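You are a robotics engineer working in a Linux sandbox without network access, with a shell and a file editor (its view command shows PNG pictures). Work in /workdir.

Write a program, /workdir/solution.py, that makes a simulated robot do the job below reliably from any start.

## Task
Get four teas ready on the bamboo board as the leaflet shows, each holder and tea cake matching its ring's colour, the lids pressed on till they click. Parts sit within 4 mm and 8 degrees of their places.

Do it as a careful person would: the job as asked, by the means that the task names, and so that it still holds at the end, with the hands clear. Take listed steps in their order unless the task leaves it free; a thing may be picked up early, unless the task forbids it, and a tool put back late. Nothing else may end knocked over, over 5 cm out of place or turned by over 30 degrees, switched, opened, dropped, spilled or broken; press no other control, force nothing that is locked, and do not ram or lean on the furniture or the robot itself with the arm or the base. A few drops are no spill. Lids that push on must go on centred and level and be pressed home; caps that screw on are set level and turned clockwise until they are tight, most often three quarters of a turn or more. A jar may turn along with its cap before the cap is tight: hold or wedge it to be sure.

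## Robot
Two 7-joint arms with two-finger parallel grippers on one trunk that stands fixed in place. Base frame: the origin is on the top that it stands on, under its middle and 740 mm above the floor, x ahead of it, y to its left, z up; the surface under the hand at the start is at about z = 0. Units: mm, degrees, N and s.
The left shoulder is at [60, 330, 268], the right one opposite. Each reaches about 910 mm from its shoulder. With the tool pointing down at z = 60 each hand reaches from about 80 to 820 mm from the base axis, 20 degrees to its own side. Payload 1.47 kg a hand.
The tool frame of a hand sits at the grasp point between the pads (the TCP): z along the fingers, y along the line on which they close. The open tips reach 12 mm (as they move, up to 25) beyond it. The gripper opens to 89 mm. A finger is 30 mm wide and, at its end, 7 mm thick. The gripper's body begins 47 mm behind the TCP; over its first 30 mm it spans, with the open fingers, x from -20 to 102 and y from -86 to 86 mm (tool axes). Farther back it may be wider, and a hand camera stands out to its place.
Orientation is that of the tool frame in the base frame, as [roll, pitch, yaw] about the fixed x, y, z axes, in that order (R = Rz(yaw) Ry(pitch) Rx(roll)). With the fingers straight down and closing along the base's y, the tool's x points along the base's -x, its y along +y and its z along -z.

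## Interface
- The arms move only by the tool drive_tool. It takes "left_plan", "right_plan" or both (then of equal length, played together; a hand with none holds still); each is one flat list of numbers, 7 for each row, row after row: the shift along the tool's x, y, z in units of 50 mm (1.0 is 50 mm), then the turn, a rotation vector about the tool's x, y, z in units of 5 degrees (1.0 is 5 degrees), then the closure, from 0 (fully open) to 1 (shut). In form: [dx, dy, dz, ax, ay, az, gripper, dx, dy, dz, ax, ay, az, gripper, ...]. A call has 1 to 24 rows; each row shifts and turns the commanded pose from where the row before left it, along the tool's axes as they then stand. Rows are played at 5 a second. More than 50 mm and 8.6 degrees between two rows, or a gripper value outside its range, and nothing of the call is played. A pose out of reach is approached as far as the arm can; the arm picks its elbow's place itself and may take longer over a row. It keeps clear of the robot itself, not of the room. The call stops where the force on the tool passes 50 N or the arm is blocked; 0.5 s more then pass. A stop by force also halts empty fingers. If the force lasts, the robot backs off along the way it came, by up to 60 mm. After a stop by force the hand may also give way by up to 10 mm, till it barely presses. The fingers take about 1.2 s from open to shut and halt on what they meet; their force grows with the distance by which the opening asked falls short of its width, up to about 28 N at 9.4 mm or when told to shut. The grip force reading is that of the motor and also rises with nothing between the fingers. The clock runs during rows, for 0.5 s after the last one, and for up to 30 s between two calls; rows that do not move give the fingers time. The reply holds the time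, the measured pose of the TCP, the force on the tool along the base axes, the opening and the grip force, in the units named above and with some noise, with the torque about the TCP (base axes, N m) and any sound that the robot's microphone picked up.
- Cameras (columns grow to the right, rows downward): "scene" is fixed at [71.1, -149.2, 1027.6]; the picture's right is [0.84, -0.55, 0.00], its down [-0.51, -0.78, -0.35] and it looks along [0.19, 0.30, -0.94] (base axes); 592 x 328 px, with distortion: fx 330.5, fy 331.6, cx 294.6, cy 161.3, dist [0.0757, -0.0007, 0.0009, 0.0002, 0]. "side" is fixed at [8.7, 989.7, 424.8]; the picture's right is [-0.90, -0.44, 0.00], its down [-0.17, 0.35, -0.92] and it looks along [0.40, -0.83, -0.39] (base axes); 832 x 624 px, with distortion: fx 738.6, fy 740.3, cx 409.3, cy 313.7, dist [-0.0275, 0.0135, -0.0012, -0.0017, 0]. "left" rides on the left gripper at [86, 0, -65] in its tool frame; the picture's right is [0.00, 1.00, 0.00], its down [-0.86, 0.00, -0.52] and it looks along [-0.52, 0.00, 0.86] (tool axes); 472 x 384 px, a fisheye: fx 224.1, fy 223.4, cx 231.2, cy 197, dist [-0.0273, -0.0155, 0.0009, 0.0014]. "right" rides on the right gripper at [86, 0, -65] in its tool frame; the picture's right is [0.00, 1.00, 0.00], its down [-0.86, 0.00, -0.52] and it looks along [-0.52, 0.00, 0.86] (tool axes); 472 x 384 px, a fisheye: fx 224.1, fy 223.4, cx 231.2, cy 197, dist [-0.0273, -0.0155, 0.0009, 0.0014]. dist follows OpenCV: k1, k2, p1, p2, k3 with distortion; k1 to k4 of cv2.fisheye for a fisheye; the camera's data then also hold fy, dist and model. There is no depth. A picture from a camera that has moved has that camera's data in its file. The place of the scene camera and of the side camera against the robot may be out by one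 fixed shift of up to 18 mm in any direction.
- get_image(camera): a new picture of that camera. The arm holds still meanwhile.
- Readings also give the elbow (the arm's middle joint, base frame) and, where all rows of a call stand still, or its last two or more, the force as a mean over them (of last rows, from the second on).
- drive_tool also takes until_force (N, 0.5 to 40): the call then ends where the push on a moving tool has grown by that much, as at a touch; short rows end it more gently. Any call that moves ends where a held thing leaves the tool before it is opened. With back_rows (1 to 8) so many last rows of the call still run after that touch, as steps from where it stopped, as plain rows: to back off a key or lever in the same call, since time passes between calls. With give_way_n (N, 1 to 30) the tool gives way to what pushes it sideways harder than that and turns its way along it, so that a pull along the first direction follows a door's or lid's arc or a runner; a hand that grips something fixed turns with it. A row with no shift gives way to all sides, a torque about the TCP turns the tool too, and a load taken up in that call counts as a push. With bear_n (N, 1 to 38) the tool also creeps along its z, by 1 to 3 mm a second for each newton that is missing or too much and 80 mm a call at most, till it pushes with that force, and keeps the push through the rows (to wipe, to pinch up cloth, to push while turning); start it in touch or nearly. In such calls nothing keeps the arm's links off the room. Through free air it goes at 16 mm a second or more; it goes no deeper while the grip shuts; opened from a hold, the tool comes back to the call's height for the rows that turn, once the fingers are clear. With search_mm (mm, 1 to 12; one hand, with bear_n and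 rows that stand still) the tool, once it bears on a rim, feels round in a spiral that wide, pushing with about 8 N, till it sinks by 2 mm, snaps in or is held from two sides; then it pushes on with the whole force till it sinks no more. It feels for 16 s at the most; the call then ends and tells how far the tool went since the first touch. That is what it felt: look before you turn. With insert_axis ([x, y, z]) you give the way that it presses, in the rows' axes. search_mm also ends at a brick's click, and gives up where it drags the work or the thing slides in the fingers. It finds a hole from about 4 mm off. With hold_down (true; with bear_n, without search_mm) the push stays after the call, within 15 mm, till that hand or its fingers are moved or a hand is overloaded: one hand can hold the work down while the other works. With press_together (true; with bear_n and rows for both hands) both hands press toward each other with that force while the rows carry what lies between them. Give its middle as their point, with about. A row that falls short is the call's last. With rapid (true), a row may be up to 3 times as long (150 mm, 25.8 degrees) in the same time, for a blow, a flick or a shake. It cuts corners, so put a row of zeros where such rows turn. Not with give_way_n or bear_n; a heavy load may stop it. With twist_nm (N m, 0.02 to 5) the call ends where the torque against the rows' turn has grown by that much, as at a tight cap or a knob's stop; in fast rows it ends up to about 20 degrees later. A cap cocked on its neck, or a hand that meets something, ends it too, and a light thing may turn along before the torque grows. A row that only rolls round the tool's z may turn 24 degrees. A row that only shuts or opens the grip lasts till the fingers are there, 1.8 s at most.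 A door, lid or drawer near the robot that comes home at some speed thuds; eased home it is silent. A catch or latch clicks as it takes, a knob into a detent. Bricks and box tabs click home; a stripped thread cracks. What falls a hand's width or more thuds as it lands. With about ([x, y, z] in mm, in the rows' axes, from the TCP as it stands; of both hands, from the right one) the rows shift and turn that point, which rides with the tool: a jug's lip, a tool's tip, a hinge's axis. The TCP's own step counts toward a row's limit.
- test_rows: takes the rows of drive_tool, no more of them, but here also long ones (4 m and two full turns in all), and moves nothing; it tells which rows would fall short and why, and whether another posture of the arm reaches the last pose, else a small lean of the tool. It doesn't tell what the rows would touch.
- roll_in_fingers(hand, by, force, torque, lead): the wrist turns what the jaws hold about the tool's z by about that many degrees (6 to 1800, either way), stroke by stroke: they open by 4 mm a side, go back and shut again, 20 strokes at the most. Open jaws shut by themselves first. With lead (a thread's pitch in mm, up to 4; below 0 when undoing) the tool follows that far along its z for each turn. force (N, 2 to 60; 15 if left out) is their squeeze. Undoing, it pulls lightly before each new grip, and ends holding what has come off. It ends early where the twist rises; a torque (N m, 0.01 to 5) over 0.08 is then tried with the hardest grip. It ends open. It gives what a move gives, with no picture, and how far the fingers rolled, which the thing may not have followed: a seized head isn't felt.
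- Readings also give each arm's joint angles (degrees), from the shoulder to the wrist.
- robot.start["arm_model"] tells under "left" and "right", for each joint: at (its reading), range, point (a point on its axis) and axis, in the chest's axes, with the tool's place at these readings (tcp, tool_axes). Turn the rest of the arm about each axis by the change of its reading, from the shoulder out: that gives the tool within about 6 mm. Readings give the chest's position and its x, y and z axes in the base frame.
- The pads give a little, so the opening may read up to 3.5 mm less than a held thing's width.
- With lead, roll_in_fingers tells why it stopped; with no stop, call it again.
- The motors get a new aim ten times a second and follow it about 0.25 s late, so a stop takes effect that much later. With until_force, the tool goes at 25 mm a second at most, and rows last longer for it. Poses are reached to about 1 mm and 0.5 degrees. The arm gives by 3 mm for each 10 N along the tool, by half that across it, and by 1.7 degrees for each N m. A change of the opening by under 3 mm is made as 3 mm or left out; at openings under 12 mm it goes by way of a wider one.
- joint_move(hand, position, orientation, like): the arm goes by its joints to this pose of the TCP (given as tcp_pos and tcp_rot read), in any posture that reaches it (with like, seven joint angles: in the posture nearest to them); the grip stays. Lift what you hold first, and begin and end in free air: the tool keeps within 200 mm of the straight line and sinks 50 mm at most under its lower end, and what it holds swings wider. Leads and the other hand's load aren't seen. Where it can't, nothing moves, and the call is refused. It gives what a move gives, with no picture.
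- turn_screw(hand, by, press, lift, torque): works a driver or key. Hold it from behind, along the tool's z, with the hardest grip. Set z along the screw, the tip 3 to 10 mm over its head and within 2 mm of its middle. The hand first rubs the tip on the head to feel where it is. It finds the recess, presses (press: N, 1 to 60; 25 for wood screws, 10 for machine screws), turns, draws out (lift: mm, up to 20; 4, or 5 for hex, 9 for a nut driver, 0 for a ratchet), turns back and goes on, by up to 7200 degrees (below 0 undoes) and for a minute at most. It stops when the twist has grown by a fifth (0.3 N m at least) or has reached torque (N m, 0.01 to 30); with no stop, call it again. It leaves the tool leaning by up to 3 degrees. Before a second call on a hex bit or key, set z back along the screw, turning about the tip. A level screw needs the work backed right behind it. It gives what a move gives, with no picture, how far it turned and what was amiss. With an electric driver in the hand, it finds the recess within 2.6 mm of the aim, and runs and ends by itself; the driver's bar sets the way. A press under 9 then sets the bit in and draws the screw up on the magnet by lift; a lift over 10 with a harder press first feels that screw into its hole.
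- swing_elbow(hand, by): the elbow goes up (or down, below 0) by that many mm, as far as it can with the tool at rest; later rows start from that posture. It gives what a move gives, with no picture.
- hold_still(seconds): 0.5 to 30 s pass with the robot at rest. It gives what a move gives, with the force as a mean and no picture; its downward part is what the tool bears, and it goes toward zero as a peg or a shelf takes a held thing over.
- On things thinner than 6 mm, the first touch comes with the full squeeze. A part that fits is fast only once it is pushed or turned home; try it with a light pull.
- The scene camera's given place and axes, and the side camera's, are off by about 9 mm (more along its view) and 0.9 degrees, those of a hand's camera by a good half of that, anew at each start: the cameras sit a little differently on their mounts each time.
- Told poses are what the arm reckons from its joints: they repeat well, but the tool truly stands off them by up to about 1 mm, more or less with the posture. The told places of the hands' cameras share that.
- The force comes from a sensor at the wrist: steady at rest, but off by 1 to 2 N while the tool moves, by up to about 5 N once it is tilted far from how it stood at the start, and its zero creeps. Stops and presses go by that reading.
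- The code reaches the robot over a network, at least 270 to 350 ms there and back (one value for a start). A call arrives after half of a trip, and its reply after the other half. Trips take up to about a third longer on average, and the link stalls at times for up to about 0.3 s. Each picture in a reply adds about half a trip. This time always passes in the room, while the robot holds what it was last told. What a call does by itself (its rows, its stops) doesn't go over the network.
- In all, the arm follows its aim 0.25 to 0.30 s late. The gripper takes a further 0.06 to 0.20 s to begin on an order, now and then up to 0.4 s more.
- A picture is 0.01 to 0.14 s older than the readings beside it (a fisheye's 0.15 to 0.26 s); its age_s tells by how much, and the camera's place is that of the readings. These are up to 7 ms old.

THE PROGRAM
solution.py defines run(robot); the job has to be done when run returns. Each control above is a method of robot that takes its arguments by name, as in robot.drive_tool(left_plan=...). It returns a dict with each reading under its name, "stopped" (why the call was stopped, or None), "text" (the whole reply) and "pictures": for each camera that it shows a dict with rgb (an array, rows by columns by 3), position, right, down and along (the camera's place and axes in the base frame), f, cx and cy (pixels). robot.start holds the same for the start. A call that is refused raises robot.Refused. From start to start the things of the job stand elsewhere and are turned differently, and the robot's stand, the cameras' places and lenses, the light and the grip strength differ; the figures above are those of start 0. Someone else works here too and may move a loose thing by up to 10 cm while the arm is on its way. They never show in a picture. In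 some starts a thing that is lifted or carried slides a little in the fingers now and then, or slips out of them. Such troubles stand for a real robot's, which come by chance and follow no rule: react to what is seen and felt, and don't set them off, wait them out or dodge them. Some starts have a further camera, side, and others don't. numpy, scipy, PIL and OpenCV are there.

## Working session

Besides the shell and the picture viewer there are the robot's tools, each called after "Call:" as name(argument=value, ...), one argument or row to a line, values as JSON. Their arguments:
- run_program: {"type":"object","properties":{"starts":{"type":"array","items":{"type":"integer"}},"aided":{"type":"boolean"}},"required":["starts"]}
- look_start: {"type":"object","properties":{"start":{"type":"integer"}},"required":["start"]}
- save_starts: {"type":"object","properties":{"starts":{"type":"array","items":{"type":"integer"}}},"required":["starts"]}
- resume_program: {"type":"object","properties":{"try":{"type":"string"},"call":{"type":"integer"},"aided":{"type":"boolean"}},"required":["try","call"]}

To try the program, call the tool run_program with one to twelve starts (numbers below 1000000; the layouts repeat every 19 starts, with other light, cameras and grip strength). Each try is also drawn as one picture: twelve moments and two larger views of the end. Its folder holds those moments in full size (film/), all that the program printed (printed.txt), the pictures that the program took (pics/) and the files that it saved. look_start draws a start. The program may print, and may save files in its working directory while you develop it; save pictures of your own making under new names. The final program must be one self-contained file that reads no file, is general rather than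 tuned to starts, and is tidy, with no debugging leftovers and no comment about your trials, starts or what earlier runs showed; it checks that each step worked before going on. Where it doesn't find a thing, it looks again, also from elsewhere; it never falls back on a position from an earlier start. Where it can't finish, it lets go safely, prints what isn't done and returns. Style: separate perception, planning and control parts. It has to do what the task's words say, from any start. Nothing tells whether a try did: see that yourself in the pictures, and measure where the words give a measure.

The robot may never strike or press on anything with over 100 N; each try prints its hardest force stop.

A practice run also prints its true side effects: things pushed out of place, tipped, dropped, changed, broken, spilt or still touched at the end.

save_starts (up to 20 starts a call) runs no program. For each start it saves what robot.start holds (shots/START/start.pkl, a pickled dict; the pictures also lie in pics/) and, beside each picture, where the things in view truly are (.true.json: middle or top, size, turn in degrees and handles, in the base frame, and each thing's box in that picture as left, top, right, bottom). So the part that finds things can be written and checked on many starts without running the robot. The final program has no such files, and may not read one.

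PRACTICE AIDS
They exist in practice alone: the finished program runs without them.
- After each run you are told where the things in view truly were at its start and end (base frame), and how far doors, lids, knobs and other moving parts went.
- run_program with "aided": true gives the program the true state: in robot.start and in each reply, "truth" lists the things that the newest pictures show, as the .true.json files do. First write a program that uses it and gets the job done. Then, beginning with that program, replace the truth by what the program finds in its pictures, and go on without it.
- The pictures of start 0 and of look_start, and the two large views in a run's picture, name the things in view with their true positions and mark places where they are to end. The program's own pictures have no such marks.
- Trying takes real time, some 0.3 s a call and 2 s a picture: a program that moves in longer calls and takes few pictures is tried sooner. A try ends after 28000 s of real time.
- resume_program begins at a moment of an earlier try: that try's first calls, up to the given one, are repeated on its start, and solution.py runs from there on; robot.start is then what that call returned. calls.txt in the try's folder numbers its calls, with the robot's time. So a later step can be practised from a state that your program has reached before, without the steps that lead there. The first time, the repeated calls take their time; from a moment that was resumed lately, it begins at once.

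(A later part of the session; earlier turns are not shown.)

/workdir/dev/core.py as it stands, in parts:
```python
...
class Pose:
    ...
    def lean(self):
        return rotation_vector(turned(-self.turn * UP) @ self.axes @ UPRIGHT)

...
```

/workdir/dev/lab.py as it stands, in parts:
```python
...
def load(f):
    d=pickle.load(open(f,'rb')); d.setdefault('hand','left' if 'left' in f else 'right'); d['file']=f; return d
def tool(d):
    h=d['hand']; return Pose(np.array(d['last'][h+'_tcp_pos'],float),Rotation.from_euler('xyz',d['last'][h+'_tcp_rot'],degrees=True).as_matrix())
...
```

```bash
cd /workdir; cat > dev/t23.py <<'E'
from lab import *
np.set_printoptions(precision=0)
for run in sorted(glob.glob(f'runs/{sys.argv[1]}')):
    J={'left':[],'right':[]}
    for f in sorted(glob.glob(f'{run}/v*.pkl')):
        d=load(f); h=d['hand']; j=d['last'][h+'_joint angles']; J[h].append(j)
        if len(sys.argv)>2 and int(sys.argv[2])<=int(os.path.basename(f)[1:4])<=int(sys.argv[3]): T=tool(d); print(os.path.basename(f)[:22].ljust(22),T.position,round(T.turn),T.lean[:2],np.array(j),np.array(d['last'][h+'_elbow']))
    for h in J: a=np.array(J[h]); print(run[5:],h[0],a.min(0),a.max(0))
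E
python3 dev/t23.py '019_*'; python3 dev/t23.py '016_*' | grep " l "; python3 dev/t23.py 019_start20 6 44 | awk 'NR%2==1'
```

```text
019_start20 l [ -44.  -99.  -91.  126.  -83.   46. -110.] [176.  -5.  62. 180.  23. 101. 164.]
019_start20 r [ -18.  -71.  -52.  119.  -40.   23. -115.] [ 72.  13.  48. 181.  35.  80. 150.]
019_start23 l [  76.  -10. -147.  131.    3.   29. -131.] [166. 104. -87. 177.  76. 105.  58.]
019_start23 r [ -35.  -64.   -3.  104.  -33.   24. -128.] [ 29.  32.  93. 181.  55.  85. 140.]
019_start25 l [ -42. -102.  -90.  130.  -85.   45. -110.] [152.  -6.  56. 181.  39. 112. 158.]
019_start25 r [ -17.  -71.  -51.  116.  -39.   24. -117.] [ 75.  15.  72. 181.  35.  80. 154.]
019_start27 l [ -25. -102.  -88.  126.  -88.   45. -107.] [145.  -1.  20. 181.   4. 105. 118.]
019_start27 r [ -32.  -66.  -31.  104.  -36.   23. -111.] [ 78.  26.  57. 181.  49.  84. 140.]
019_start3 l [ -40.  -74.  -95.  122.  -65.   21. -104.] [138.  12.  44. 181.  28.  83. 171.]
019_start3 r [ -13. -102. -104.  122.  -78.   32. -110.] [136.  17.  20. 181.  20. 109. 150.]
019_start5 l [ -44.  -86.  -96.  129.  -76.   45. -109.] [156.   5.  54. 179.  23.  93. 151.]
019_start5 r [ -24.  -56.  -21.  116.  -19.   23. -109.] [ 80.  17.  83. 180.  39.  76. 158.]
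016_start0 l [ -50.  -76.  -66.  130.  -40.   23. -108.] [ 82.   8.  48. 180.  38.  85.  84.]
016_start12 l [ -46.  -96.  -90.  120.  -90.   45. -109.] [175.  -3.  58. 179.  40. 108. 160.]
016_start16 l [ -41. -101. -102.  121.  -89.   46. -135.] [175.  -5.  58. 181.  23. 107. 163.]
016_start18 l [ -40.  -70.  -60.  130.  -38.   24. -108.] [ 91.  12.  43. 181.  20.  85.  94.]
016_start2 l [ -36.  -76.  -95.  130.  -64.   34. -116.] [134.  10.  42. 181.  19.  84. 147.]
016_start3 l [ -40. -101.  -96.  122.  -74.   21. -104.] [147.   7.  44. 181.  28. 131. 176.]
016_start5 l [ -43. -101.  -91.  127.  -80.   45. -109.] [156.  -3.  54. 181.  29. 132. 173.]
016_start7 l [ -44.  -88.  -90.  128.  -82.   45. -110.] [153.  12.  56. 179.  38.  96. 154.]
v006_right_survey.pkl  [ 230. -131.  222.] 0 [ 0. -0.] [ 20. -48.  24. 153.  19.  72.  31.] [-120. -374.  501.]
v008_left_calibrate_ca [272.  39. 203.] -54 [ 0. -0.] [ 17. -24.  34. 141.  15.  60. -13.] [-25. 325. 553.]
v010_left_calibrate_ca [284.  -4. 132.] -164 [ 0. -0.] [  29.   -5.   27.  139.    4.   46. -110.] [ 65. 300. 564.]
v012_left_survey.pkl   [230. 209. 223.] 0 [ 0. -0.] [  0. -65.  26. 159.  23.  84.   9.] [-184.  307.  436.]
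v014_left_descend.pkl  [228. 272.  80.] -50 [ 0. -0.] [ 65. -90. -65. 179. -65.  90.  14.] [-22. 615. 293.]
v016_left_take.pkl     [228. 272. 151.] -50 [ 0. -0.] [ 74. -92. -46. 170. -47.  98.  17.] [ 13. 623. 296.]
v018_left_carry.pkl    [328.  90.  71.] -70 [-0. -0.] [128. -59. -86. 145. -68.  67.  20.] [255. 494. 422.]
v020_left_approach.pkl [202. 391. 148.] 90 [-0. 20.] [ 12. -88. -56. 169. -36.  93.  94.] [-216.  435.  308.]
v022_left_descend.pkl  [203. 390.  53.] 90 [ 0. 20.] [  8. -79. -80. 176. -59.  79.  90.] [-216.  421.  335.]
v024_left_carry.pkl    [214. -15. 150.] -124 [-0. 20.] [170. -47. -82. 127. -54.  90. -10.] [274. 316. 474.]
v026_left_carry.pkl    [214. -15. 150.] -124 [ 0. 20.] [172. -58. -79. 127. -60.  99.  -5.] [309. 312. 431.]
v028_left_locate_board [300.  20. 260.] 90 [0. 0.] [117. -30. -54. 127. -25.  74. 164.] [153. 420. 536.]
v030_left_carry.pkl    [214. -15.  75.] -124 [ 0. 20.] [175. -57. -91. 130. -66.  89.  -3.] [310. 298. 426.]
v032_left_seen_in_plac [327.  90. 152.] 92 [-0.  0.] [102. -29. -58. 145. -30.  55. 157.] [128. 436. 538.]
v034_left_descend.pkl  [202. 389.  84.] 90 [ 0. 20.] [ 13. -98. -76. 173. -57.  97.  98.] [-214.  443.  242.]
v036_left_locate_board [299.  19. 260.] 90 [-0.  0.] [ 94. -21. -36. 128. -13.  69. 154.] [ 95. 392. 557.]
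v038_left_descend.pkl  [261. 384.  79.] 90 [-0. -0.] [ 37. -79. -67. 173. -66.  81. 121.] [-136.  540.  344.]
v040_left_take.pkl     [261. 384. 150.] 90 [ 0. -0.] [ 42. -82. -50. 166. -49.  91. 121.] [-126.  550.  343.]
v042_left_carry.pkl    [216. -12.  71.] -126 [-0.  0.] [156. -71. -85. 141. -74.  78. -10.] [333. 393. 368.]
v044_right_approach.pk [ 228. -193.  149.] -80 [-0. -0.] [  6. -59.  34. 168.  31.  70.  93.] [-172. -324.  455.]
019_start20 r [ -18.  -71.  -52.  119.  -40.   23. -115.] [ 72.  13.  48. 181.  35.  80. 150.]
```

```bash
cd /workdir && ls . src dev runs && wc -l src/*.py
```

```text
.:
dev
pics
runs
shots
solution.py
src
start0
summ.py
summ2.py

dev:
base.py
build.py
cal0.py
cam.py
col.py
collect.py
core.py
e1.py
e2.py
e3.py
e4.py
e5.py
lab.py
mont.py
t1.py
t10.py
t11.py
t12.py
t13.py
t14.py
t15.py
t16.py
t17.py
t18.py
t19.py
t2.py
t20.py
t21.py
t22.py
t23.py
t3.py
t4.py
t5.py
t6.py
t7.py
t8.py
t9.py
tap.py

runs:
002_start2
003_start2
004_start2
005_start2
006_start2
007_start2
008_start2
009_start2
010_start2
011_start0
011_start12
011_start5
011_start9
012_start2
013_start0
013_start12
013_start16
013_start2
013_start5
013_start9
014_start0
014_start2
014_start9
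015_start0
015_start2
016_start0
016_start12
016_start16
016_start18
016_start2
016_start3
016_start5
016_start7
017_start2
017_start21
017_start24
017_start5
018_start12
018_start16
018_start2
018_start21
018_start24
018_start3
018_start5
018_start7
019_start20
019_start23
019_start25
019_start27
019_start3
019_start5
020_start20

src:
a_head.py
b_perception.py
d_planning.py
e_control.py
f_job.py
  213 src/a_head.py
  589 src/b_perception.py
  228 src/d_planning.py
  141 src/e_control.py
  418 src/f_job.py
 1589 total
```

```bash
cd /workdir && cat src/a_head.py src/d_planning.py src/e_control.py
```

```text
"""Gets four teas ready on the bamboo board, in the order of the leaflet.

Holders go into the rings of their colour with the handles to the right, cups into the holders,
tea cakes into the cups, and the lids are pressed on till they click.

The file has five parts: what is known of the things, perception, planning, control, and the job.
Units are mm, degrees and N; positions are in the base frame unless said otherwise.
"""
from collections import Counter
from dataclasses import dataclass, field, replace
from itertools import islice

import cv2
import numpy as np
from scipy.ndimage import gaussian_filter1d, map_coordinates, maximum_filter
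from scipy.spatial.transform import Rotation

UP = np.array([0.0, 0.0, 1.0])


def wrap(angle, period=360.0):
    return (angle + period / 2) % period - period / 2


def heading(angle):
    """Level unit vector(s) at the given azimuth(s)."""
    a = np.radians(angle)
    return np.stack([np.cos(a), np.sin(a), np.zeros_like(a)], -1)


def azimuth(v):
    return float(np.degrees(np.arctan2(v[1], v[0])))


def unit(v):
    return v / np.maximum(np.linalg.norm(v, axis=-1, keepdims=True), 1e-9)


def turned(vector):
    """Rotation matrix of a rotation vector in degrees."""
    return Rotation.from_rotvec(vector, degrees=True).as_matrix()


def rotation_vector(matrix):
    return Rotation.from_matrix(matrix).as_rotvec(degrees=True)


def apart(a, b):
    """Level distance between two points."""
    return float(np.hypot(a[0] - b[0], a[1] - b[1]))


def at_height(point, z):
    return np.array([point[0], point[1], z], float)


# =================================================================================================
# The things: parts, board and gripper
# =================================================================================================

STEPS = ('holder', 'cup', 'cake', 'lid')
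RESTS_ON = {'cup': 'holder', 'cake': 'cup', 'lid': 'cup'}
ALLOWED_SHIFT, ALLOWED_TURN = 4.0, 8.0

# Outline of each kind of part as (height, radius), from its underside up.
PROFILE = {
    'holder': np.array([(0, 25.0), (36, 30.3), (41, 31.3), (42, 30.8)]),
    'cup': np.array([(0, 21.9), (71.3, 31.8), (71.7, 33.8), (72.7, 34.3), (73.8, 33.6)]),
    'cake': np.array([(0, 12.2), (9, 13.2), (13, 11.9), (16.2, 9.2), (18.5, 6.0), (19.6, 1.0)]),
    'lid': np.array([(0, 36.0), (5.4, 36.0), (8, 26.5), (18.5, 25.0)]),
    'lid without skirt': np.array([(4.9, 36.0), (5.4, 36.0), (8, 26.5), (18.5, 25.0)]),
}
RIM = {'holder': (41.5, 28.8, 31.2), 'cup': (73.2, 31.6, 34.2)}     # height, inner and outer radius
# Middle line of a holder's handle: out at the top, round a bend and back.
HANDLE = np.array([(34, 0, 38.7), (39, 0, 38.4),
                   *[(43.9 + 7 * np.sin(a), 0, 27.8 + 10.4 * np.cos(a))
                     for a in np.linspace(0, np.pi, 13)], (39, 0, 17.4), (34, 0, 17.4)])
HANDLE_RADIUS = 2.9

TABLE_Z, TRAY_Z, BOARD_Z = 0.0, 4.0, 18.0
BOARD_HALF = np.array([125.0, 105.0])
RING_AT = {'green': (-56, 52), 'yellow': (56, 52), 'red': (-56, -52), 'blue': (56, -52)}
RING_RADII = (31.0, 38.75)
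PEDESTALS = ((60, 330), (60, -330))
LEAFLET_X, LEAFLET_SLOPE = 505.0, 0.5   # the leaflet stands behind this line and leans back
SEAT_Z = {'holder': 8.0, 'cup': 12.0, 'cake': 18.0, 'lid': 82.0}    # undersides, when in place


@dataclass(eq=False)
class Part:
    kind: str
    colour: str
    base: np.ndarray                                    # middle of its underside
    frame: np.ndarray = field(default_factory=lambda: np.eye(3))    # z: its axis, x: its handle
    match: float = 0.0      # share of its outline that the picture bore out
    seen_from: np.ndarray = None    # place of the camera that took that picture
    handle_seen: bool = False       # whether that picture told the turn of a holder

    @property
    def height(self):
        return PROFILE[self.kind][-1, 0]

    @property
    def radius(self):
        return PROFILE[self.kind][:, 1].max()

    @property
    def tilt(self):
        return float(np.degrees(np.arccos(np.clip(self.frame[2, 2], -1, 1))))

    @property
    def turn(self):
        return azimuth(self.frame[:, 0])

    @property
    def seen_over(self):
        return np.linalg.norm(self.base - self.seen_from)

    def __str__(self):
        return f'{self.colour} {self.kind}'

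    def on_axis(self, height):
        return self.base + height * self.frame[:, 2]

    def at_level(self, z):
        """The part moved along the line on which it was seen, till it stands at that height."""
        sight = self.on_axis(0.8 * self.height) - self.seen_from
        return replace(self, base=self.base + (z - self.base[2]) * sight / sight[2])

    def to_world(self, points):
        return self.base + points @ self.frame.T

    def to_local(self, points):
        return (points - self.base) @ self.frame

    def contains(self, points):
        local = self.to_local(points)
        heights, radii = PROFILE[self.kind].T
        wall = np.interp(local[..., 2], heights, radii, left=0, right=0)
        return np.hypot(local[..., 0], local[..., 1]) < wall


@dataclass
class Board:
    centre: np.ndarray      # on its top
    turn: float             # azimuth of its long side, from the green ring to the yellow one

    def ring(self, colour):
        x, y = RING_AT[colour]
        return self.centre + x * heading(self.turn) + y * heading(self.turn + 90)

    def covers(self, points, margin=0.0):
        sides = heading(np.array([self.turn, self.turn + 90]))
        return (np.abs((points - self.centre) @ sides.T) < BOARD_HALF + margin).all(-1)


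UPRIGHT = np.diag([1.0, -1.0, -1.0])    # fingers down, the camera toward +x


@dataclass
class Pose:
    """Of a tool frame. Its turn is the azimuth of the camera's side, its lean a level rotation."""
    position: np.ndarray
    axes: np.ndarray

    @classmethod
    def of(cls, position, turn, lean=(0, 0, 0)):
        return cls(np.array(position, float), turned(turn * UP) @ turned(lean) @ UPRIGHT)

    @property
    def turn(self):
        *_, z, w = Rotation.from_matrix(self.axes @ UPRIGHT).as_quat()
        return wrap(2 * np.degrees(np.arctan2(z, w)))

    @property
    def lean(self):
        return rotation_vector(turned(-self.turn * UP) @ self.axes @ UPRIGHT)

    def shifted(self, shift):
        return Pose(self.position + shift, self.axes)

    def at_height(self, z):
        return Pose(at_height(self.position, z), self.axes)

    def hold_of(self, part):
        """The part as it lies in the tool frame."""
        return replace(part, base=(part.base - self.position) @ self.axes,
                       frame=self.axes.T @ part.frame)

    def carrying(self, hold):
        """Where a part is that lies so in the tool frame."""
        return replace(hold, base=self.position + self.axes @ hold.base,
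                       frame=self.axes @ hold.frame)


def tip_reach(gap):
    """How far the finger tips stand beyond the TCP: they swing on links as they close."""
    return np.sqrt(55.0 ** 2 - (gap / 2 - 9.0) ** 2) - 30.0


def gripper_boxes(gap):
    """Fingers, links and body as (low corner, high corner) in the tool frame."""
    tip, y = tip_reach(gap), gap / 2
    side = [((-15.5, y, tip - 45), (15.5, y + 7.5, tip)),
            ((-9, y, tip - 45), (9, y + 13, tip - 12)),
            ((-18, y, tip - 58), (18, y + 19, tip - 37)),
            ((-18, y, -80), (18, y + 42, tip - 50))]
    mirrored = [((a[0], -b[1], a[2]), (b[0], -a[1], b[2])) for a, b in side]
    return np.array(side + mirrored + [((-24, -56, -120), (24, 56, -44))], float)


CAMERA_AT = np.array([86.5, 0.0, -64.5])
CAMERA_AND_WRIST = np.array([((20, -20, -100), (108, 20, -50)), ((-45, -45, -260), (45, 45, -120))])


# =================================================================================================
# Planning
# =================================================================================================

WRIST_LIMIT = 158.0     # how far the camera's side may turn from pointing away from the shoulder
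ELBOW_ROOM = 195.0      # nearer to its shoulder than this, a hand only moves straight in and out
TRAVEL_Z = 150.0        # an empty hand at this height clears everything that stands on the table


def wrist_angle(shoulder, pose):
    return wrap(pose.turn - azimuth(pose.position - shoulder))


def route(shoulder, start, goal, height, wrist=None):
    """Way points up to the height, round the shoulder and down, never winding up the wrist."""
    def kept_off(point):
        radius = apart(point, shoulder)
        return point + max(ELBOW_ROOM - radius, 0) * heading(azimuth(point - shoulder))

    leave, arrive = (pose.at_height(max(height, pose.position[2])) for pose in (start, goal))
    a, b = kept_off(leave.position), kept_off(arrive.position)
    first, last = wrist_angle(shoulder, start), wrist_angle(shoulder, goal)
    if wrist is not None:
        first = wrist + wrap(first - wrist)
    count = int(max(np.linalg.norm(b - a) / 130, abs(last - first) / 60)) + 1
    across = []
    for t in np.linspace(0, 1, count + 1):
        position = kept_off(a + t * (b - a))
        turn = azimuth(position - shoulder) + first + t * (last - first)
        across.append(Pose.of(position, turn, start.lean + t * (goal.lean - start.lean)))
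    return [leave, *across, arrive, goal]


@dataclass
class Grip:
    """How a kind of part is handled."""
    wide: float         # opening on the way down
    shut: float         # opening that is asked for, to hold it
    width: float        # opening when it is held
    contact: float      # height on the part at which the pads bear
    overlap: float      # how far the tips reach below that
    most_lean: int
    aside: float        # how far the hand keeps back from the seat while the camera measures it
    entry: float        # height over the release at which it is still clear of what takes it
    drop: float = 0.0   # height over the seat at which it is let go
    off_axis: float = 0.0   # of a part that is pinched by its wall: where, and how steep that is
    slope: float = 0.0


GRIP = {
    'holder': Grip(wide=78, shut=54, width=60, contact=40, overlap=17, most_lean=30, aside=0,
                   entry=18),
    'cup': Grip(wide=24, shut=0, width=6, contact=62, overlap=9, most_lean=10, aside=40,
                entry=46, off_axis=28.1, slope=11),     # a squeeze across it would crush it
    'cake': Grip(wide=44, shut=22, width=26.5, contact=8, overlap=5, most_lean=10, aside=75,
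                 entry=23, drop=55),     # the fingers fit no deeper into the cup
    'lid': Grip(wide=62, shut=46, width=52.4, contact=14, overlap=6, most_lean=10, aside=75,
                entry=12),
}


@dataclass
class Transfer:
    part: Part
    ring: str
    grasp: Pose
    turn: float     # of the part when it is in place

    def resembles(self, other):
        return (np.linalg.norm(self.grasp.lean - other.grasp.lean) < 5
                and abs(wrap(self.grasp.turn - other.grasp.turn)) < 25)

    def aimed_at(self, part):
        return replace(self, part=part, grasp=grasp_pose(part, self.grasp.turn, self.grasp.lean))


def reach_in(part):
    """How far the finger tips reach below the top of a part."""
    grip = GRIP[part.kind]
    return part.height - grip.contact + grip.overlap


def grasp_leans(kind):
    grip = GRIP[kind]
    return [(roll, pitch, 0) for roll in {grip.slope, -grip.slope}
            for pitch in range(-grip.most_lean, grip.most_lean + 1, 10)]


def grasp_pose(part, turn, lean):
    grip = GRIP[part.kind]
    to_wall = grip.off_axis * np.sign(lean[0]) * heading(turn - 90)
    pose = Pose.of(part.on_axis(grip.contact) + to_wall, turn, lean)
    overlap = grip.overlap - 15 * np.tan(np.radians(abs(lean[1])))
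    return pose.shifted((overlap - tip_reach(grip.width)) * pose.axes[:, 2])


def hold_after_grip(transfer, tool):
    """How the part will lie in the tool frame, once the fingers have drawn it to their middle."""
    hold, planned = tool.hold_of(transfer.part), transfer.grasp.hold_of(transfer.part)
    hold.base[1] = planned.base[1]
    return planned if GRIP[hold.kind].off_axis else hold


def pose_for(hold, place):
    """The tool's pose that brings a held part to a place."""
    axes = place.frame @ hold.frame.T
    return Pose(place.base - axes @ hold.base, axes)


def release_pose(hold, seat):
    if hold.kind == 'cake':     # the fingers go straight into the cup, however the cake lies
        upright = Pose.of(seat.base, pose_for(hold, seat).turn)
        seat = replace(seat, frame=upright.axes @ hold.frame)
    return pose_for(hold, seat).shifted(GRIP[hold.kind].drop * UP)


def carry_height(hold):
    """Height of the tool at which a held part passes over the cups."""
    return max(TRAVEL_Z, 100 + hold.base[2])


def beside(pose, kind, z):
    """The pose at height z from which the camera looks down on the place under the given one."""
    return pose.at_height(z).shifted(-GRIP[kind].aside * heading(pose.turn))


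def column(middle, radius, top):
    """Points on the wall and the top of an upright cylinder."""
    spokes = heading(np.linspace(0, 360, int(radius) + 6, endpoint=False))
    rings = [(radius, z) for z in np.arange(top, 0, -8.0)] + [(radius / 2, top)]
    return np.vstack([at_height(middle, z) + r * spokes for r, z in rings])


def handle_points(part):
    return part.to_world(np.vstack([HANDLE + (dx, dy, 2) for dx in (-3, 3) for dy in (-4, 4)]))


def obstacle_points(parts, board):
    """Points on all that a hand must keep clear of: parts, board, leaflet, mast and pedestals."""
    points = [column(part.base, part.radius, part.base[2] + part.height) for part in parts]
    points += [handle_points(part) for part in parts if part.kind == 'holder']
    points += [column(pedestal, 50, 270) for pedestal in PEDESTALS]
    points += [column((0, 0), 35, 330), column((0, 0), 58, 110), column((55, 0), 32, 110)]
    y, z = np.meshgrid(board.centre[1] + np.arange(-260, 261, 12.0), np.arange(0, 280, 12.0))
    points.append(np.stack([LEAFLET_X + LEAFLET_SLOPE * z, y, z], -1).reshape(-1, 3))
    corners = BOARD_HALF * [(1, 1), (1, -1), (-1, -1), (-1, 1), (1, 1)]
    corners = board.centre + corners @ heading(np.array([board.turn, board.turn + 90]))
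    points += [np.linspace(a, b, 32) for a, b in zip(corners, corners[1:])]
    return np.vstack(points)


def clearance(pose, gap, obstacles):
    boxes = np.concatenate([gripper_boxes(gap), CAMERA_AND_WRIST])[:, :, None]
    local = (obstacles - pose.position) @ pose.axes
    local = local[(np.abs(local - (30, 0, -110)) < (100, 110, 170)).all(1)]
    outside = np.maximum(boxes[:, 0] - local, local - boxes[:, 1]).clip(0)
    return np.sqrt((outside ** 2).sum(-1).min(initial=400))


def awkwardness(shoulder, pose, gaps, obstacles):
    """What speaks against a pose: a wound wrist, little room, a folded arm; inf if it won't do."""
    wrist = abs(wrist_angle(shoulder, pose))
    if wrist > WRIST_LIMIT:
        return np.inf
    room = min(clearance(pose, gap, obstacles) for gap in gaps)
    folded = max(182 - apart(pose.position - 150 * pose.axes[:, 2], shoulder), 0)
    return (wrist / 150) ** 4 + 6 / min(room, 15) + folded / 8 if room > 2.5 else np.inf


def obstacles_round(scene, part):
    points = obstacle_points(scene.parts(part), scene.board)
    return np.vstack([points, handle_points(part)]) if part.kind == 'holder' else points


def transfers(scene, part, ring, shoulder):
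    """Ways for one arm to take a part and set it in its place, the best first."""
    grip, options = GRIP[part.kind], []
    at_source = obstacles_round(scene, part)
    at_seat = obstacle_points(scene.parts(part, *scene.stack(ring)), scene.board)
    inward = azimuth(scene.board.centre - scene.board.ring(ring))

    def trouble_at_seat(grasp, turn):
        hold = grasp.hold_of(part)
        release = release_pose(hold, scene.seat(part, ring, turn))
        look = beside(release, part.kind, carry_height(hold))
        return (awkwardness(shoulder, release, [grip.wide], at_seat)
                + awkwardness(shoulder, look, [grip.width], at_seat)
                + (part.kind == 'lid') * abs(wrap(release.turn - inward)) / 60)

    turns = np.arange(0, 360, 10.0)
    for lean in grasp_leans(part.kind):
        grasps = [grasp_pose(part, turn, lean) for turn in turns]
        if part.kind != 'holder':
            troubles = [trouble_at_seat(grasps[0], part.turn + spin) for spin in turns]
        for grasp in grasps:
            cost = awkwardness(shoulder, grasp, (grip.wide, grip.width), at_source)
            cost += abs(lean[1]) / 7
            if np.isinf(cost):
                continue
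            if part.kind == 'holder':
                turn = scene.board.turn
                cost += trouble_at_seat(grasp, turn)
            else:
                turn = part.turn + turns[np.argmin(troubles)] - grasp.turn
                cost += min(troubles)
            options.append((cost, Transfer(part, ring, grasp, turn)))
    return [option for cost, option in sorted(options, key=lambda o: o[0]) if np.isfinite(cost)]


def revised(scene, transfer):
    """The same plan for the part as it is seen now; None if that plan no longer does."""
    part = scene.again(transfer.part)
    if part is None or abs(wrap(part.turn - transfer.part.turn)) > 8:
        return None
    transfer = transfer.aimed_at(part)
    room = clearance(transfer.grasp, GRIP[part.kind].wide, obstacles_round(scene, part))
    return transfer if room > 1.5 else None


def way_on(shoulder, scene, transfer):
    """Way points from the grasp to the place."""
    hold = transfer.grasp.hold_of(transfer.part)
    release = release_pose(hold, scene.seat(transfer.part, transfer.ring, transfer.turn))
    height = carry_height(hold)
    look = beside(release, hold.kind, height)
    return route(shoulder, transfer.grasp, look, height) + [release.at_height(height), release]


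# =================================================================================================
# Control
# =================================================================================================

OPEN = 89.0
ROW_SHIFT, ROW_TURN = 50.0, 5.0     # units of a row
MOST_ROWS = 24
LEAST_GRIP = 1.2


class Setback(Exception):
    """A step did not work out; the job looks round and tries again."""


class Arm:
    """One arm with its gripper and camera."""

    def __init__(self, robot, name):
        self.robot, self.name = robot, name
        self.reply = robot.start
        self.shoulder = at_height(robot.start['arm_model'][name]['point'][0], 0)
        self.side = 1 if name == 'left' else -1
        self.aim, self.gap_asked = self.pose, OPEN
        self.correction = np.zeros(6)
        self.heard = ''

    def reading(self, name):
        return np.array(self.reply[f'{self.name}_{name}'], float)

    @property
    def pose(self):
        axes = Rotation.from_euler('xyz', self.reading('tcp_rot'), degrees=True).as_matrix()
        return Pose(self.reading('tcp_pos'), axes)

    @property
    def gap(self):
        return float(self.reading('finger_gap'))

    @property
    def force(self):
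        return self.reading('contact_force')

    @property
    def holds(self):
        """Whether the fingers bear on something."""
        return self.gap > 2.5 and self.reading('finger_force') > LEAST_GRIP

    def look(self):
        picture = self.robot.get_image(camera=self.name)['pictures'][self.name]
        return View(picture, self.pose, self.gap, self.correction)

    def route_to(self, goal, height=TRAVEL_Z):
        wrist = self.side * self.reading('joint angles')[6]
        return route(self.shoulder, self.aim, goal, height, wrist)

    def rows(self, way, gap, shift=45.0, turn=8.0):
        """Rows that lead from the present aim through the way points."""
        rows, here = [], self.aim
        for pose in way:
            move, spin = pose.position - here.position, rotation_vector(here.axes.T @ pose.axes)
            size = max(np.linalg.norm(move) / shift, np.linalg.norm(spin) / turn)
            count = int(np.ceil(size - 1e-6))
            for i in range(count):
                axes = here.axes @ turned(spin * i / count)
                rows.append([*(move @ axes / count / ROW_SHIFT), *(spin / count / ROW_TURN),
                             1 - gap / OPEN])
            here = pose
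        return rows

    def rest(self, count=3):
        return [[0.0] * 6 + [1 - self.gap_asked / OPEN]] * count

    def plan_of(self, rows):
        return {f'{self.name}_plan': [float(number) for row in rows for number in row]}

    def reaches(self, way, gap=OPEN):
        rows = self.rows(way, gap, shift=400, turn=120) or self.rest()
        return 'every row is in reach' in self.robot.test_rows(**self.plan_of(rows))['text']

    def can_go(self, goal):
        return (abs(wrist_angle(self.shoulder, goal)) <= WRIST_LIMIT
                and self.reaches(self.route_to(goal), self.gap_asked))

    def play(self, rows, **options):
        """Plays the rows; gives the reason if they were stopped."""
        for first in range(0, len(rows), MOST_ROWS):
            self.reply = self.robot.drive_tool(**self.plan_of(rows[first:first + MOST_ROWS]),
                                               **options)
            self.heard += str(self.reply.get('heard') or '')
            if self.reply['stopped']:
                self.aim = self.pose
                return self.reply['stopped']
        return None

    def follow(self, way, pace=45.0, within=3.0):
        """Goes through the way points and works off the error that is left at the last."""
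        stopped = self.play(self.rows(way, self.gap_asked, pace) + self.rest())
        if stopped:
            raise Setback(f'the {self.name} arm stopped: {stopped}')
        self.aim = goal = way[-1]
        for _ in range(3):
            error = goal.position - self.pose.position
            skew = rotation_vector(self.pose.axes.T @ goal.axes)
            if np.linalg.norm(error) > 15 or np.linalg.norm(skew) > 5:
                self.aim = self.pose
                raise Setback(f'the {self.name} arm fell short')
            if np.linalg.norm(error * (1, 1, 0.5)) < within and np.abs(skew).max() < within / 2:
                break
            shift, spin = 0.7 * error @ goal.axes / ROW_SHIFT, 0.7 * skew / ROW_TURN
            self.play([[*shift, *spin, 1 - self.gap_asked / OPEN]] + self.rest())

    def go(self, goal, height=TRAVEL_Z, pace=45.0, within=3.0):
        self.follow(self.route_to(goal, height), pace, within)

    def rise_to(self, z, pace=25.0):
        """Goes straight up, gently at first."""
        start = self.aim.position[2]
        if z > start + 15:
            self.follow([self.aim.at_height(start + 15)], pace=8)
        if z > start:
            self.follow([self.aim.at_height(z)], pace)

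    def feel_to(self, goal, force, pace=5.0):
        """Moves toward the goal till the push grows by the force; tells whether it did."""
        touched = self.play(self.rows([goal], self.gap_asked, pace), until_force=force)
        if not touched:
            self.aim = goal
        return bool(touched)

    def grip(self, gap):
        self.gap_asked = gap
        for _ in range(3):
            if not self.play(self.rest()):
                break

    def nudge(self, shift):
        goal = self.aim.shifted(shift)
        if not self.play(self.rows([goal], self.gap_asked) + self.rest()):
            self.aim = goal
```

```bash
cd /workdir && cat src/f_job.py
```

```text
# =================================================================================================
# The job
# =================================================================================================

CARRY_PACE = 30.0
# Share of the allowed error up to which a placed part is left as it is.
GOOD_FIT = {'holder': 0.6, 'cup': 0.6, 'cake': 0.45, 'lid': 0.45}
MOST_PLACINGS = 4
MOST_SETBACKS = 8   # in a row, without a further part getting into its place
# Places from which a hand looks round: x, y outward from the board's middle, z, turn outward.
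SURVEY = ((320, 330, 260, 90), (230, 170, 220, 0))
SEARCH = ((330, 60, 260, -90), (400, 280, 260, 140), (250, 520, 260, 0), (300, 480, 260, -60),
          (400, 100, 220, 110), (260, 60, 200, 20))


class Job:
    def __init__(self, robot):
        self.arms = [Arm(robot, 'right'), Arm(robot, 'left')]
        self.arm = None         # the one at work; the other is parked
        self.scene = Scene()
        self.transfer = None    # the plan for the part that was taken last
        self.hold = None        # the part in the hand, in the tool frame
        self.placings = Counter()   # by kind and ring

    # ---- getting to know the table --------------------------------------------------------------

    def park(self, arm):
        arm.go(Pose.of((330, 560 * arm.side, 260), 90 * arm.side))

    def use(self, arm):
        if arm is not self.arm:
            for other in self.arms:
                if other is not arm:
                    self.park(other)
            self.arm = arm

    def look_from(self, pose):
        self.arm.go(pose, pace=CARRY_PACE if self.hold else 45)
        return self.arm.look()

    def hiding(self, view):
        return [view.tool.carrying(self.hold)] if self.hold else []

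    def locate_board(self):
        for x, y in ((300, 20), (300, 160), (300, -120), (230, 60), (380, -40)):
            view = self.look_from(Pose.of((x, y, 260), 90 * self.arm.side))
            board = find_board(view, self.hiding(view), least=0.3)
            if board:
                return board
        raise Setback('the board is not to be seen')

    def calibrate_camera(self):
        """Finds how the camera sits on the hand, from views of the board all round."""
        arm, board = self.arm, self.scene.board or self.locate_board()
        views = []
        for wrist, across, z in ((-110, -45, 130), (0, 0, 200), (0, 50, 130), (110, 45, 130)):
            turn = azimuth(board.centre - arm.shoulder) - wrist * arm.side
            place = at_height(board.centre + across * heading(turn + 90), z)
            views.append(self.look_from(Pose.of(place, turn)))
        correction, self.scene.board = calibrate(views, board)
        if correction is None:
            raise Setback('the views of the board disagree')
        arm.correction = correction

    def survey(self, places, until=lambda: False):
        """Looks over the working arm's half of the table."""
        arm, middle = self.arm, self.scene.board.centre[1]
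        for x, y, z, turn in places:
            pose = Pose.of((x, middle + y * arm.side, z), turn * arm.side)
            if not until() and arm.can_go(pose):
                self.scene.update(self.look_from(pose))

    def search(self, kind):
        """Looks round with both hands till all the loose parts of a kind are found."""
        def found():
            return self.scene.accounts_for(kind)

        for places in (SURVEY, SEARCH):
            for arm in sorted(self.arms, key=lambda arm: arm is not self.arm):
                if not found():
                    self.use(arm)
                    self.survey(places, until=found)

    # ---- taking a part --------------------------------------------------------------------------

    def arms_for(self, part):
        return sorted(self.arms, key=lambda arm: apart(arm.shoulder, part.base))

    def next_pair(self, kind):
        """The loose part of that kind and the ring that are handiest now."""
        scene = self.scene
        self.search(kind)
        pairs = [(part, ring) for ring in RING_AT if (kind, ring) not in scene.placed
                 for part in scene.supply(kind, ring)]
        if not pairs:
            raise Setback(f'a {kind} is not to be seen')

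        def effort(pair):
            way = apart(pair[0].base, scene.board.ring(pair[1]))
            return way + 1000 * (way > 20 and self.arms_for(pair[0])[0] is not self.arm)

        return min(pairs, key=effort)

    def plan(self, part, ring):
        for arm in self.arms_for(part):
            self.use(arm)
            refused = []
            for transfer in transfers(self.scene, part, ring, arm.shoulder):
                if any(transfer.resembles(other) for other in refused):
                    continue
                way = arm.route_to(transfer.grasp) + way_on(arm.shoulder, self.scene, transfer)
                if arm.reaches(way, GRIP[part.kind].wide):
                    return transfer
                refused.append(transfer)
        raise Setback(f'no hand can take the {part}')

    def approach(self, kind):
        """Brings a hand over a part that it has just seen there, and gives the plan for it."""
        for _ in range(6):
            transfer = self.plan(*self.next_pair(kind))
            self.arm.gap_asked = GRIP[kind].wide
            self.scene.update(self.look_from(transfer.grasp.at_height(TRAVEL_Z)))
            transfer = revised(self.scene, transfer)
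            if transfer:
                return transfer
        raise Setback(f'the {kind} does not stay where it was seen')

    def descend(self, transfer):
        """Goes down to the part, seeing on the way that it is still there; gives the plan anew."""
        arm, part = self.arm, transfer.part
        for height in (reach_in(part) + 12, 0):
            pose = transfer.grasp.shifted(height * UP)
            if arm.feel_to(pose, force=4):
                raise Setback(f'something is in the way to the {part}')
            arm.follow([pose], within=1.2)
            seen = fit_close(arm.look(), transfer.part, self.scene.parts(part))
            if seen is None:
                raise Setback(f'the {part} is not where it was')
            transfer = transfer.aimed_at(seen)
        return transfer

    def take(self, transfer):
        arm, part = self.arm, transfer.part
        transfer = self.descend(transfer)
        hold = hold_after_grip(transfer, arm.pose)
        arm.grip(GRIP[part.kind].shut)
        if not arm.holds:
            raise Setback(f'the fingers missed the {part}')
        self.scene.loose.remove(part)
        self.transfer, self.hold = transfer, hold
        arm.rise_to(carry_height(hold))
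        self.check_hold(arm.look())

    def check_hold(self, view):
        """Makes sure that the part is in the hand, and sees whether it has slid."""
        if not self.arm.holds:
            raise Setback(f'the {self.hold} has slipped out')
        self.hold = fit_held(view, self.hold, reach_in(self.hold) - 3) or self.hold

    # ---- putting it in place --------------------------------------------------------------------

    def seat(self):
        return self.scene.seat(self.hold, self.transfer.ring, self.transfer.turn)

    def release_pose(self):
        return release_pose(self.hold, self.seat())

    def carry(self):
        """Carries the part to just above its seat, measuring both on the way."""
        arm, scene, kind = self.arm, self.scene, self.hold.kind
        height = carry_height(self.hold)
        arm.go(beside(self.release_pose(), kind, height), height, CARRY_PACE)
        view = arm.look()
        self.check_hold(view)
        found = scene.refit_board(view, self.hiding(view))
        if kind in RESTS_ON:
            found = scene.refit_placed(view, RESTS_ON[kind], self.transfer.ring, self.hiding(view))
        if not found:
            raise Setback(f'the place for the {self.hold} is not where it was')
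        arm.follow([self.release_pose().at_height(carry_height(self.hold))], CARRY_PACE)
        for _ in range(3):
            above = self.release_pose().shifted(GRIP[kind].entry * UP)
            if arm.feel_to(above, force=4):
                raise Setback(f'something is in the way of the {self.hold}')
            arm.follow([above], within=0.9)
            self.check_hold(arm.look())
            if apart(self.release_pose().position, above.position) < 0.8:
                break

    def set_down(self):
        """Lowers the part into its seat and lets go of it."""
        arm, kind = self.arm, self.hold.kind
        goal = self.release_pose()
        arm.heard = ''
        arm.feel_to(goal.shifted(4 * UP), force=4, pace=3)
        if kind == 'cake':
            arm.feel_to(goal, force=2, pace=1.5)
        elif arm.pose.position[2] < goal.position[2] + 6:
            arm.feel_to(goal.shifted(-4 * UP), force=3, pace=1.2)
        if arm.pose.position[2] > goal.position[2] + 6:
            raise Setback(f'the {self.hold} does not go in')
        if kind == 'lid':
            self.press_home()
        if kind == 'cake':
            self.drop_cake()
        else:
            arm.grip(GRIP[kind].wide)
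        key = kind, self.transfer.ring
        self.scene.placed[key], self.hold = self.seat(), None
        self.placings[key] += 1
        arm.follow([goal.shifted(25 * UP)], pace=8)

    def drop_cake(self):
        """Opens no wider than the cup has room for, and feels that the cake has gone."""
        for gap in (32, 35):
            self.arm.grip(gap)
            self.arm.grip(GRIP['cake'].shut)
            if not self.arm.holds:
                return
        raise Setback('the cake does not leave the fingers')

    def press_home(self):
        """Presses down in steps, keeping the hand from wandering, till the lid clicks."""
        arm = self.arm
        start, idle = arm.pose, arm.force[2]
        for _ in range(16):
            if 'snap' in arm.heard or arm.force[2] - idle > 30:
                break
            drift = at_height(start.position - arm.pose.position, 0)
            arm.nudge(0.8 * drift - 2 * UP)
        arm.follow([start.at_height(arm.pose.position[2] + 0.5)])
        if 'snap' not in arm.heard:
            raise Setback('the lid does not click')

    def check_placed(self, kind, ring):
        """Measures the part from above; one that is not at its ring is no longer counted."""
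        if not self.seen_in_place(kind, ring):
            self.scene.unplace(kind, ring)
            raise Setback(f'the {kind} at the {ring} ring is not in place')

    def seen_in_place(self, kind, ring):
        arm, scene = self.arm, self.scene
        poses = [beside(Pose.of(scene.board.ring(ring), arm.aim.turn + swing), kind, TRAVEL_Z)
                 for swing in (0, 60, -60, 120, -120)]
        for pose in islice(filter(arm.can_go, poses), 2):
            view = self.look_from(pose)
            scene.refit_board(view)
            if kind == 'cake':
                scene.refit_placed(view, 'cup', ring)
            if scene.refit_placed(view, kind, ring):
                return True
        return False

    def centre_cake(self, ring):
        """Slides a cake that came to rest off the middle there, under the shut finger tips."""
        arm, scene = self.arm, self.scene
        cake, cup = scene.placed['cake', ring], scene.placed['cup', ring]
        touch = Pose.of(cake.on_axis(cake.height + tip_reach(0)), arm.aim.turn)
        arm.grip(0)
        arm.go(touch.at_height(125), 125, within=1.2)
        arm.feel_to(touch.shifted(5 * UP), force=4)
        arm.feel_to(touch.shifted(-4 * UP), force=3, pace=1.2)
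        shift = at_height(scene.seat(cake, ring, 0).base - cake.base, 0)
        play = 1.4 * unit(at_height(cup.base - cake.base, 0))
        arm.follow([arm.aim.shifted(shift + play), arm.aim.shifted(shift)], pace=1.5)
        arm.rise_to(125, pace=8)

    def centre_cup(self, ring):
        """Takes a closed cup by its lid, lifts it a little and sets it down in the middle."""
        arm, scene, grip = self.arm, self.scene, GRIP['lid']
        lid = scene.placed['lid', ring]
        transfer = Transfer(lid, ring, grasp_pose(lid, arm.aim.turn, (0, 0, 0)), lid.turn)
        arm.gap_asked = grip.wide
        arm.go(transfer.grasp.at_height(TRAVEL_Z))
        transfer = self.descend(transfer)
        place = replace(lid, base=at_height(scene.best_middle(ring), lid.base[2]))
        goal = pose_for(hold_after_grip(transfer, arm.pose), place)
        arm.grip(grip.shut)
        arm.follow([arm.aim.shifted(3 * UP), goal.shifted(3 * UP)], pace=2, within=0.9)
        arm.feel_to(goal.shifted(-3 * UP), force=2, pace=1.2)
        arm.grip(grip.wide)
        arm.rise_to(TRAVEL_Z)

    def correct(self, kind, ring):
        """Has a part that is not well in its place moved there, or taken and set down anew."""
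        scene, key = self.scene, (kind, ring)
        centre = {'cake': self.centre_cake, 'lid': self.centre_cup}.get(kind)
        while scene.avoidable_misfit(*key) > GOOD_FIT[kind] and self.placings[key] < MOST_PLACINGS:
            if centre is None:
                scene.loose.append(scene.placed.pop(key))
                return
            self.placings[key] += 1
            centre(ring)
            self.check_placed(*key)

    # ---- when a step goes wrong -----------------------------------------------------------------

    def put_back(self):
        """Sets the part down where it was taken from."""
        arm, height = self.arm, carry_height(self.hold)
        place = self.transfer.part
        goal = pose_for(self.hold, place)
        arm.go(goal.at_height(height), height, CARRY_PACE)
        arm.feel_to(goal.shifted(-4 * UP), force=3)
        arm.grip(GRIP[place.kind].wide)
        self.hold = None
        self.scene.loose.append(place)
        arm.rise_to(TRAVEL_Z)

    def recover(self, setbacks):
        """Gets the hand clear and the knowledge of the table up to date."""
        arm, scene = self.arm, self.scene
        arm.aim = arm.pose
        arm.grip(arm.gap_asked)
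        lost = None if arm.holds else self.hold
        if lost:
            self.hold = None
        if arm.holds and not self.hold:
            arm.grip(min(arm.gap + 16, OPEN))
        arm.rise_to(carry_height(self.hold) if self.hold else TRAVEL_Z, pace=15)
        if scene.board is None:
            return
        if self.hold is None:
            scene.update(arm.look())
        if lost and not scene.accounts_for(lost.kind):
            self.look_in_seats(lost)
        if setbacks > 1:
            scene.move_board(self.locate_board())
        if self.hold and setbacks > 2:
            self.put_back()
            self.inspect()

    def look_in_seats(self, part):
        """Sees whether a part that slipped out has fallen into a place for its kind."""
        scene = self.scene
        for kind, ring in scene.missing():
            if kind == part.kind and part.colour in (ring, 'white'):
                scene.placed[kind, ring] = scene.seat(part, ring, self.transfer.turn)
                if not self.seen_in_place(kind, ring):
                    scene.unplace(kind, ring)
                elif kind == 'lid':     # it has yet to be pressed on
                    scene.loose.append(scene.placed.pop((kind, ring)))
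                else:
                    self.correct(kind, ring)

    def inspect(self):
        """Sees that the uppermost part at each ring is still in its place."""
        for ring in RING_AT:
            stack = self.scene.stack(ring)
            if stack:
                self.use(self.arms_for(stack[-1])[0])
                self.check_placed(stack[-1].kind, ring)

    # ---- the whole ------------------------------------------------------------------------------

    def get_ready(self):
        for arm in self.arms:
            if not arm.correction.any():
                self.use(arm)
                self.calibrate_camera()
                self.survey(SURVEY)

    def place_next(self):
        if self.hold is None:
            self.take(self.approach(self.scene.missing()[0][0]))
        kind, ring = self.hold.kind, self.transfer.ring
        self.carry()
        self.set_down()
        self.check_placed(kind, ring)
        self.correct(kind, ring)

    def work(self):
        """Places part after part, till all are seen in place or too much has gone wrong."""
        setbacks, fewest, upset = 0, len(self.scene.missing()), False
        while setbacks <= MOST_SETBACKS:
            try:
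                if upset:
                    upset = False
                    self.recover(setbacks)
                self.get_ready()
                if not self.scene.missing():
                    self.inspect()
                    return
                self.place_next()
            except Setback as setback:
                print(f'Setback: {setback}.')
                setbacks, upset = setbacks + 1, True
            if len(self.scene.missing()) < fewest and not upset:
                setbacks, fewest = 0, len(self.scene.missing())

    def leave(self):
        """Lets go safely and takes the hands away."""
        try:
            self.recover(0)
            if self.hold:
                self.put_back()
            self.arm.gap_asked = OPEN
            self.park(self.arm)
        except Setback as setback:
            print(f'The hand could not be taken away: {setback}.')

    def report(self):
        for kind, ring in self.scene.missing():
            print(f'Not done: the {kind} at the {ring} ring.')
        off = [key for key in self.scene.placed if self.scene.misfit(*key) > 1]
        for kind, ring in off:
            print(f'Not done: the {kind} at the {ring} ring is too far from its place.')
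        if not self.scene.missing() and not off:
            print('All four teas are ready.')


def run(robot):
    job = Job(robot)
    job.work()
    job.leave()
    job.report()
```

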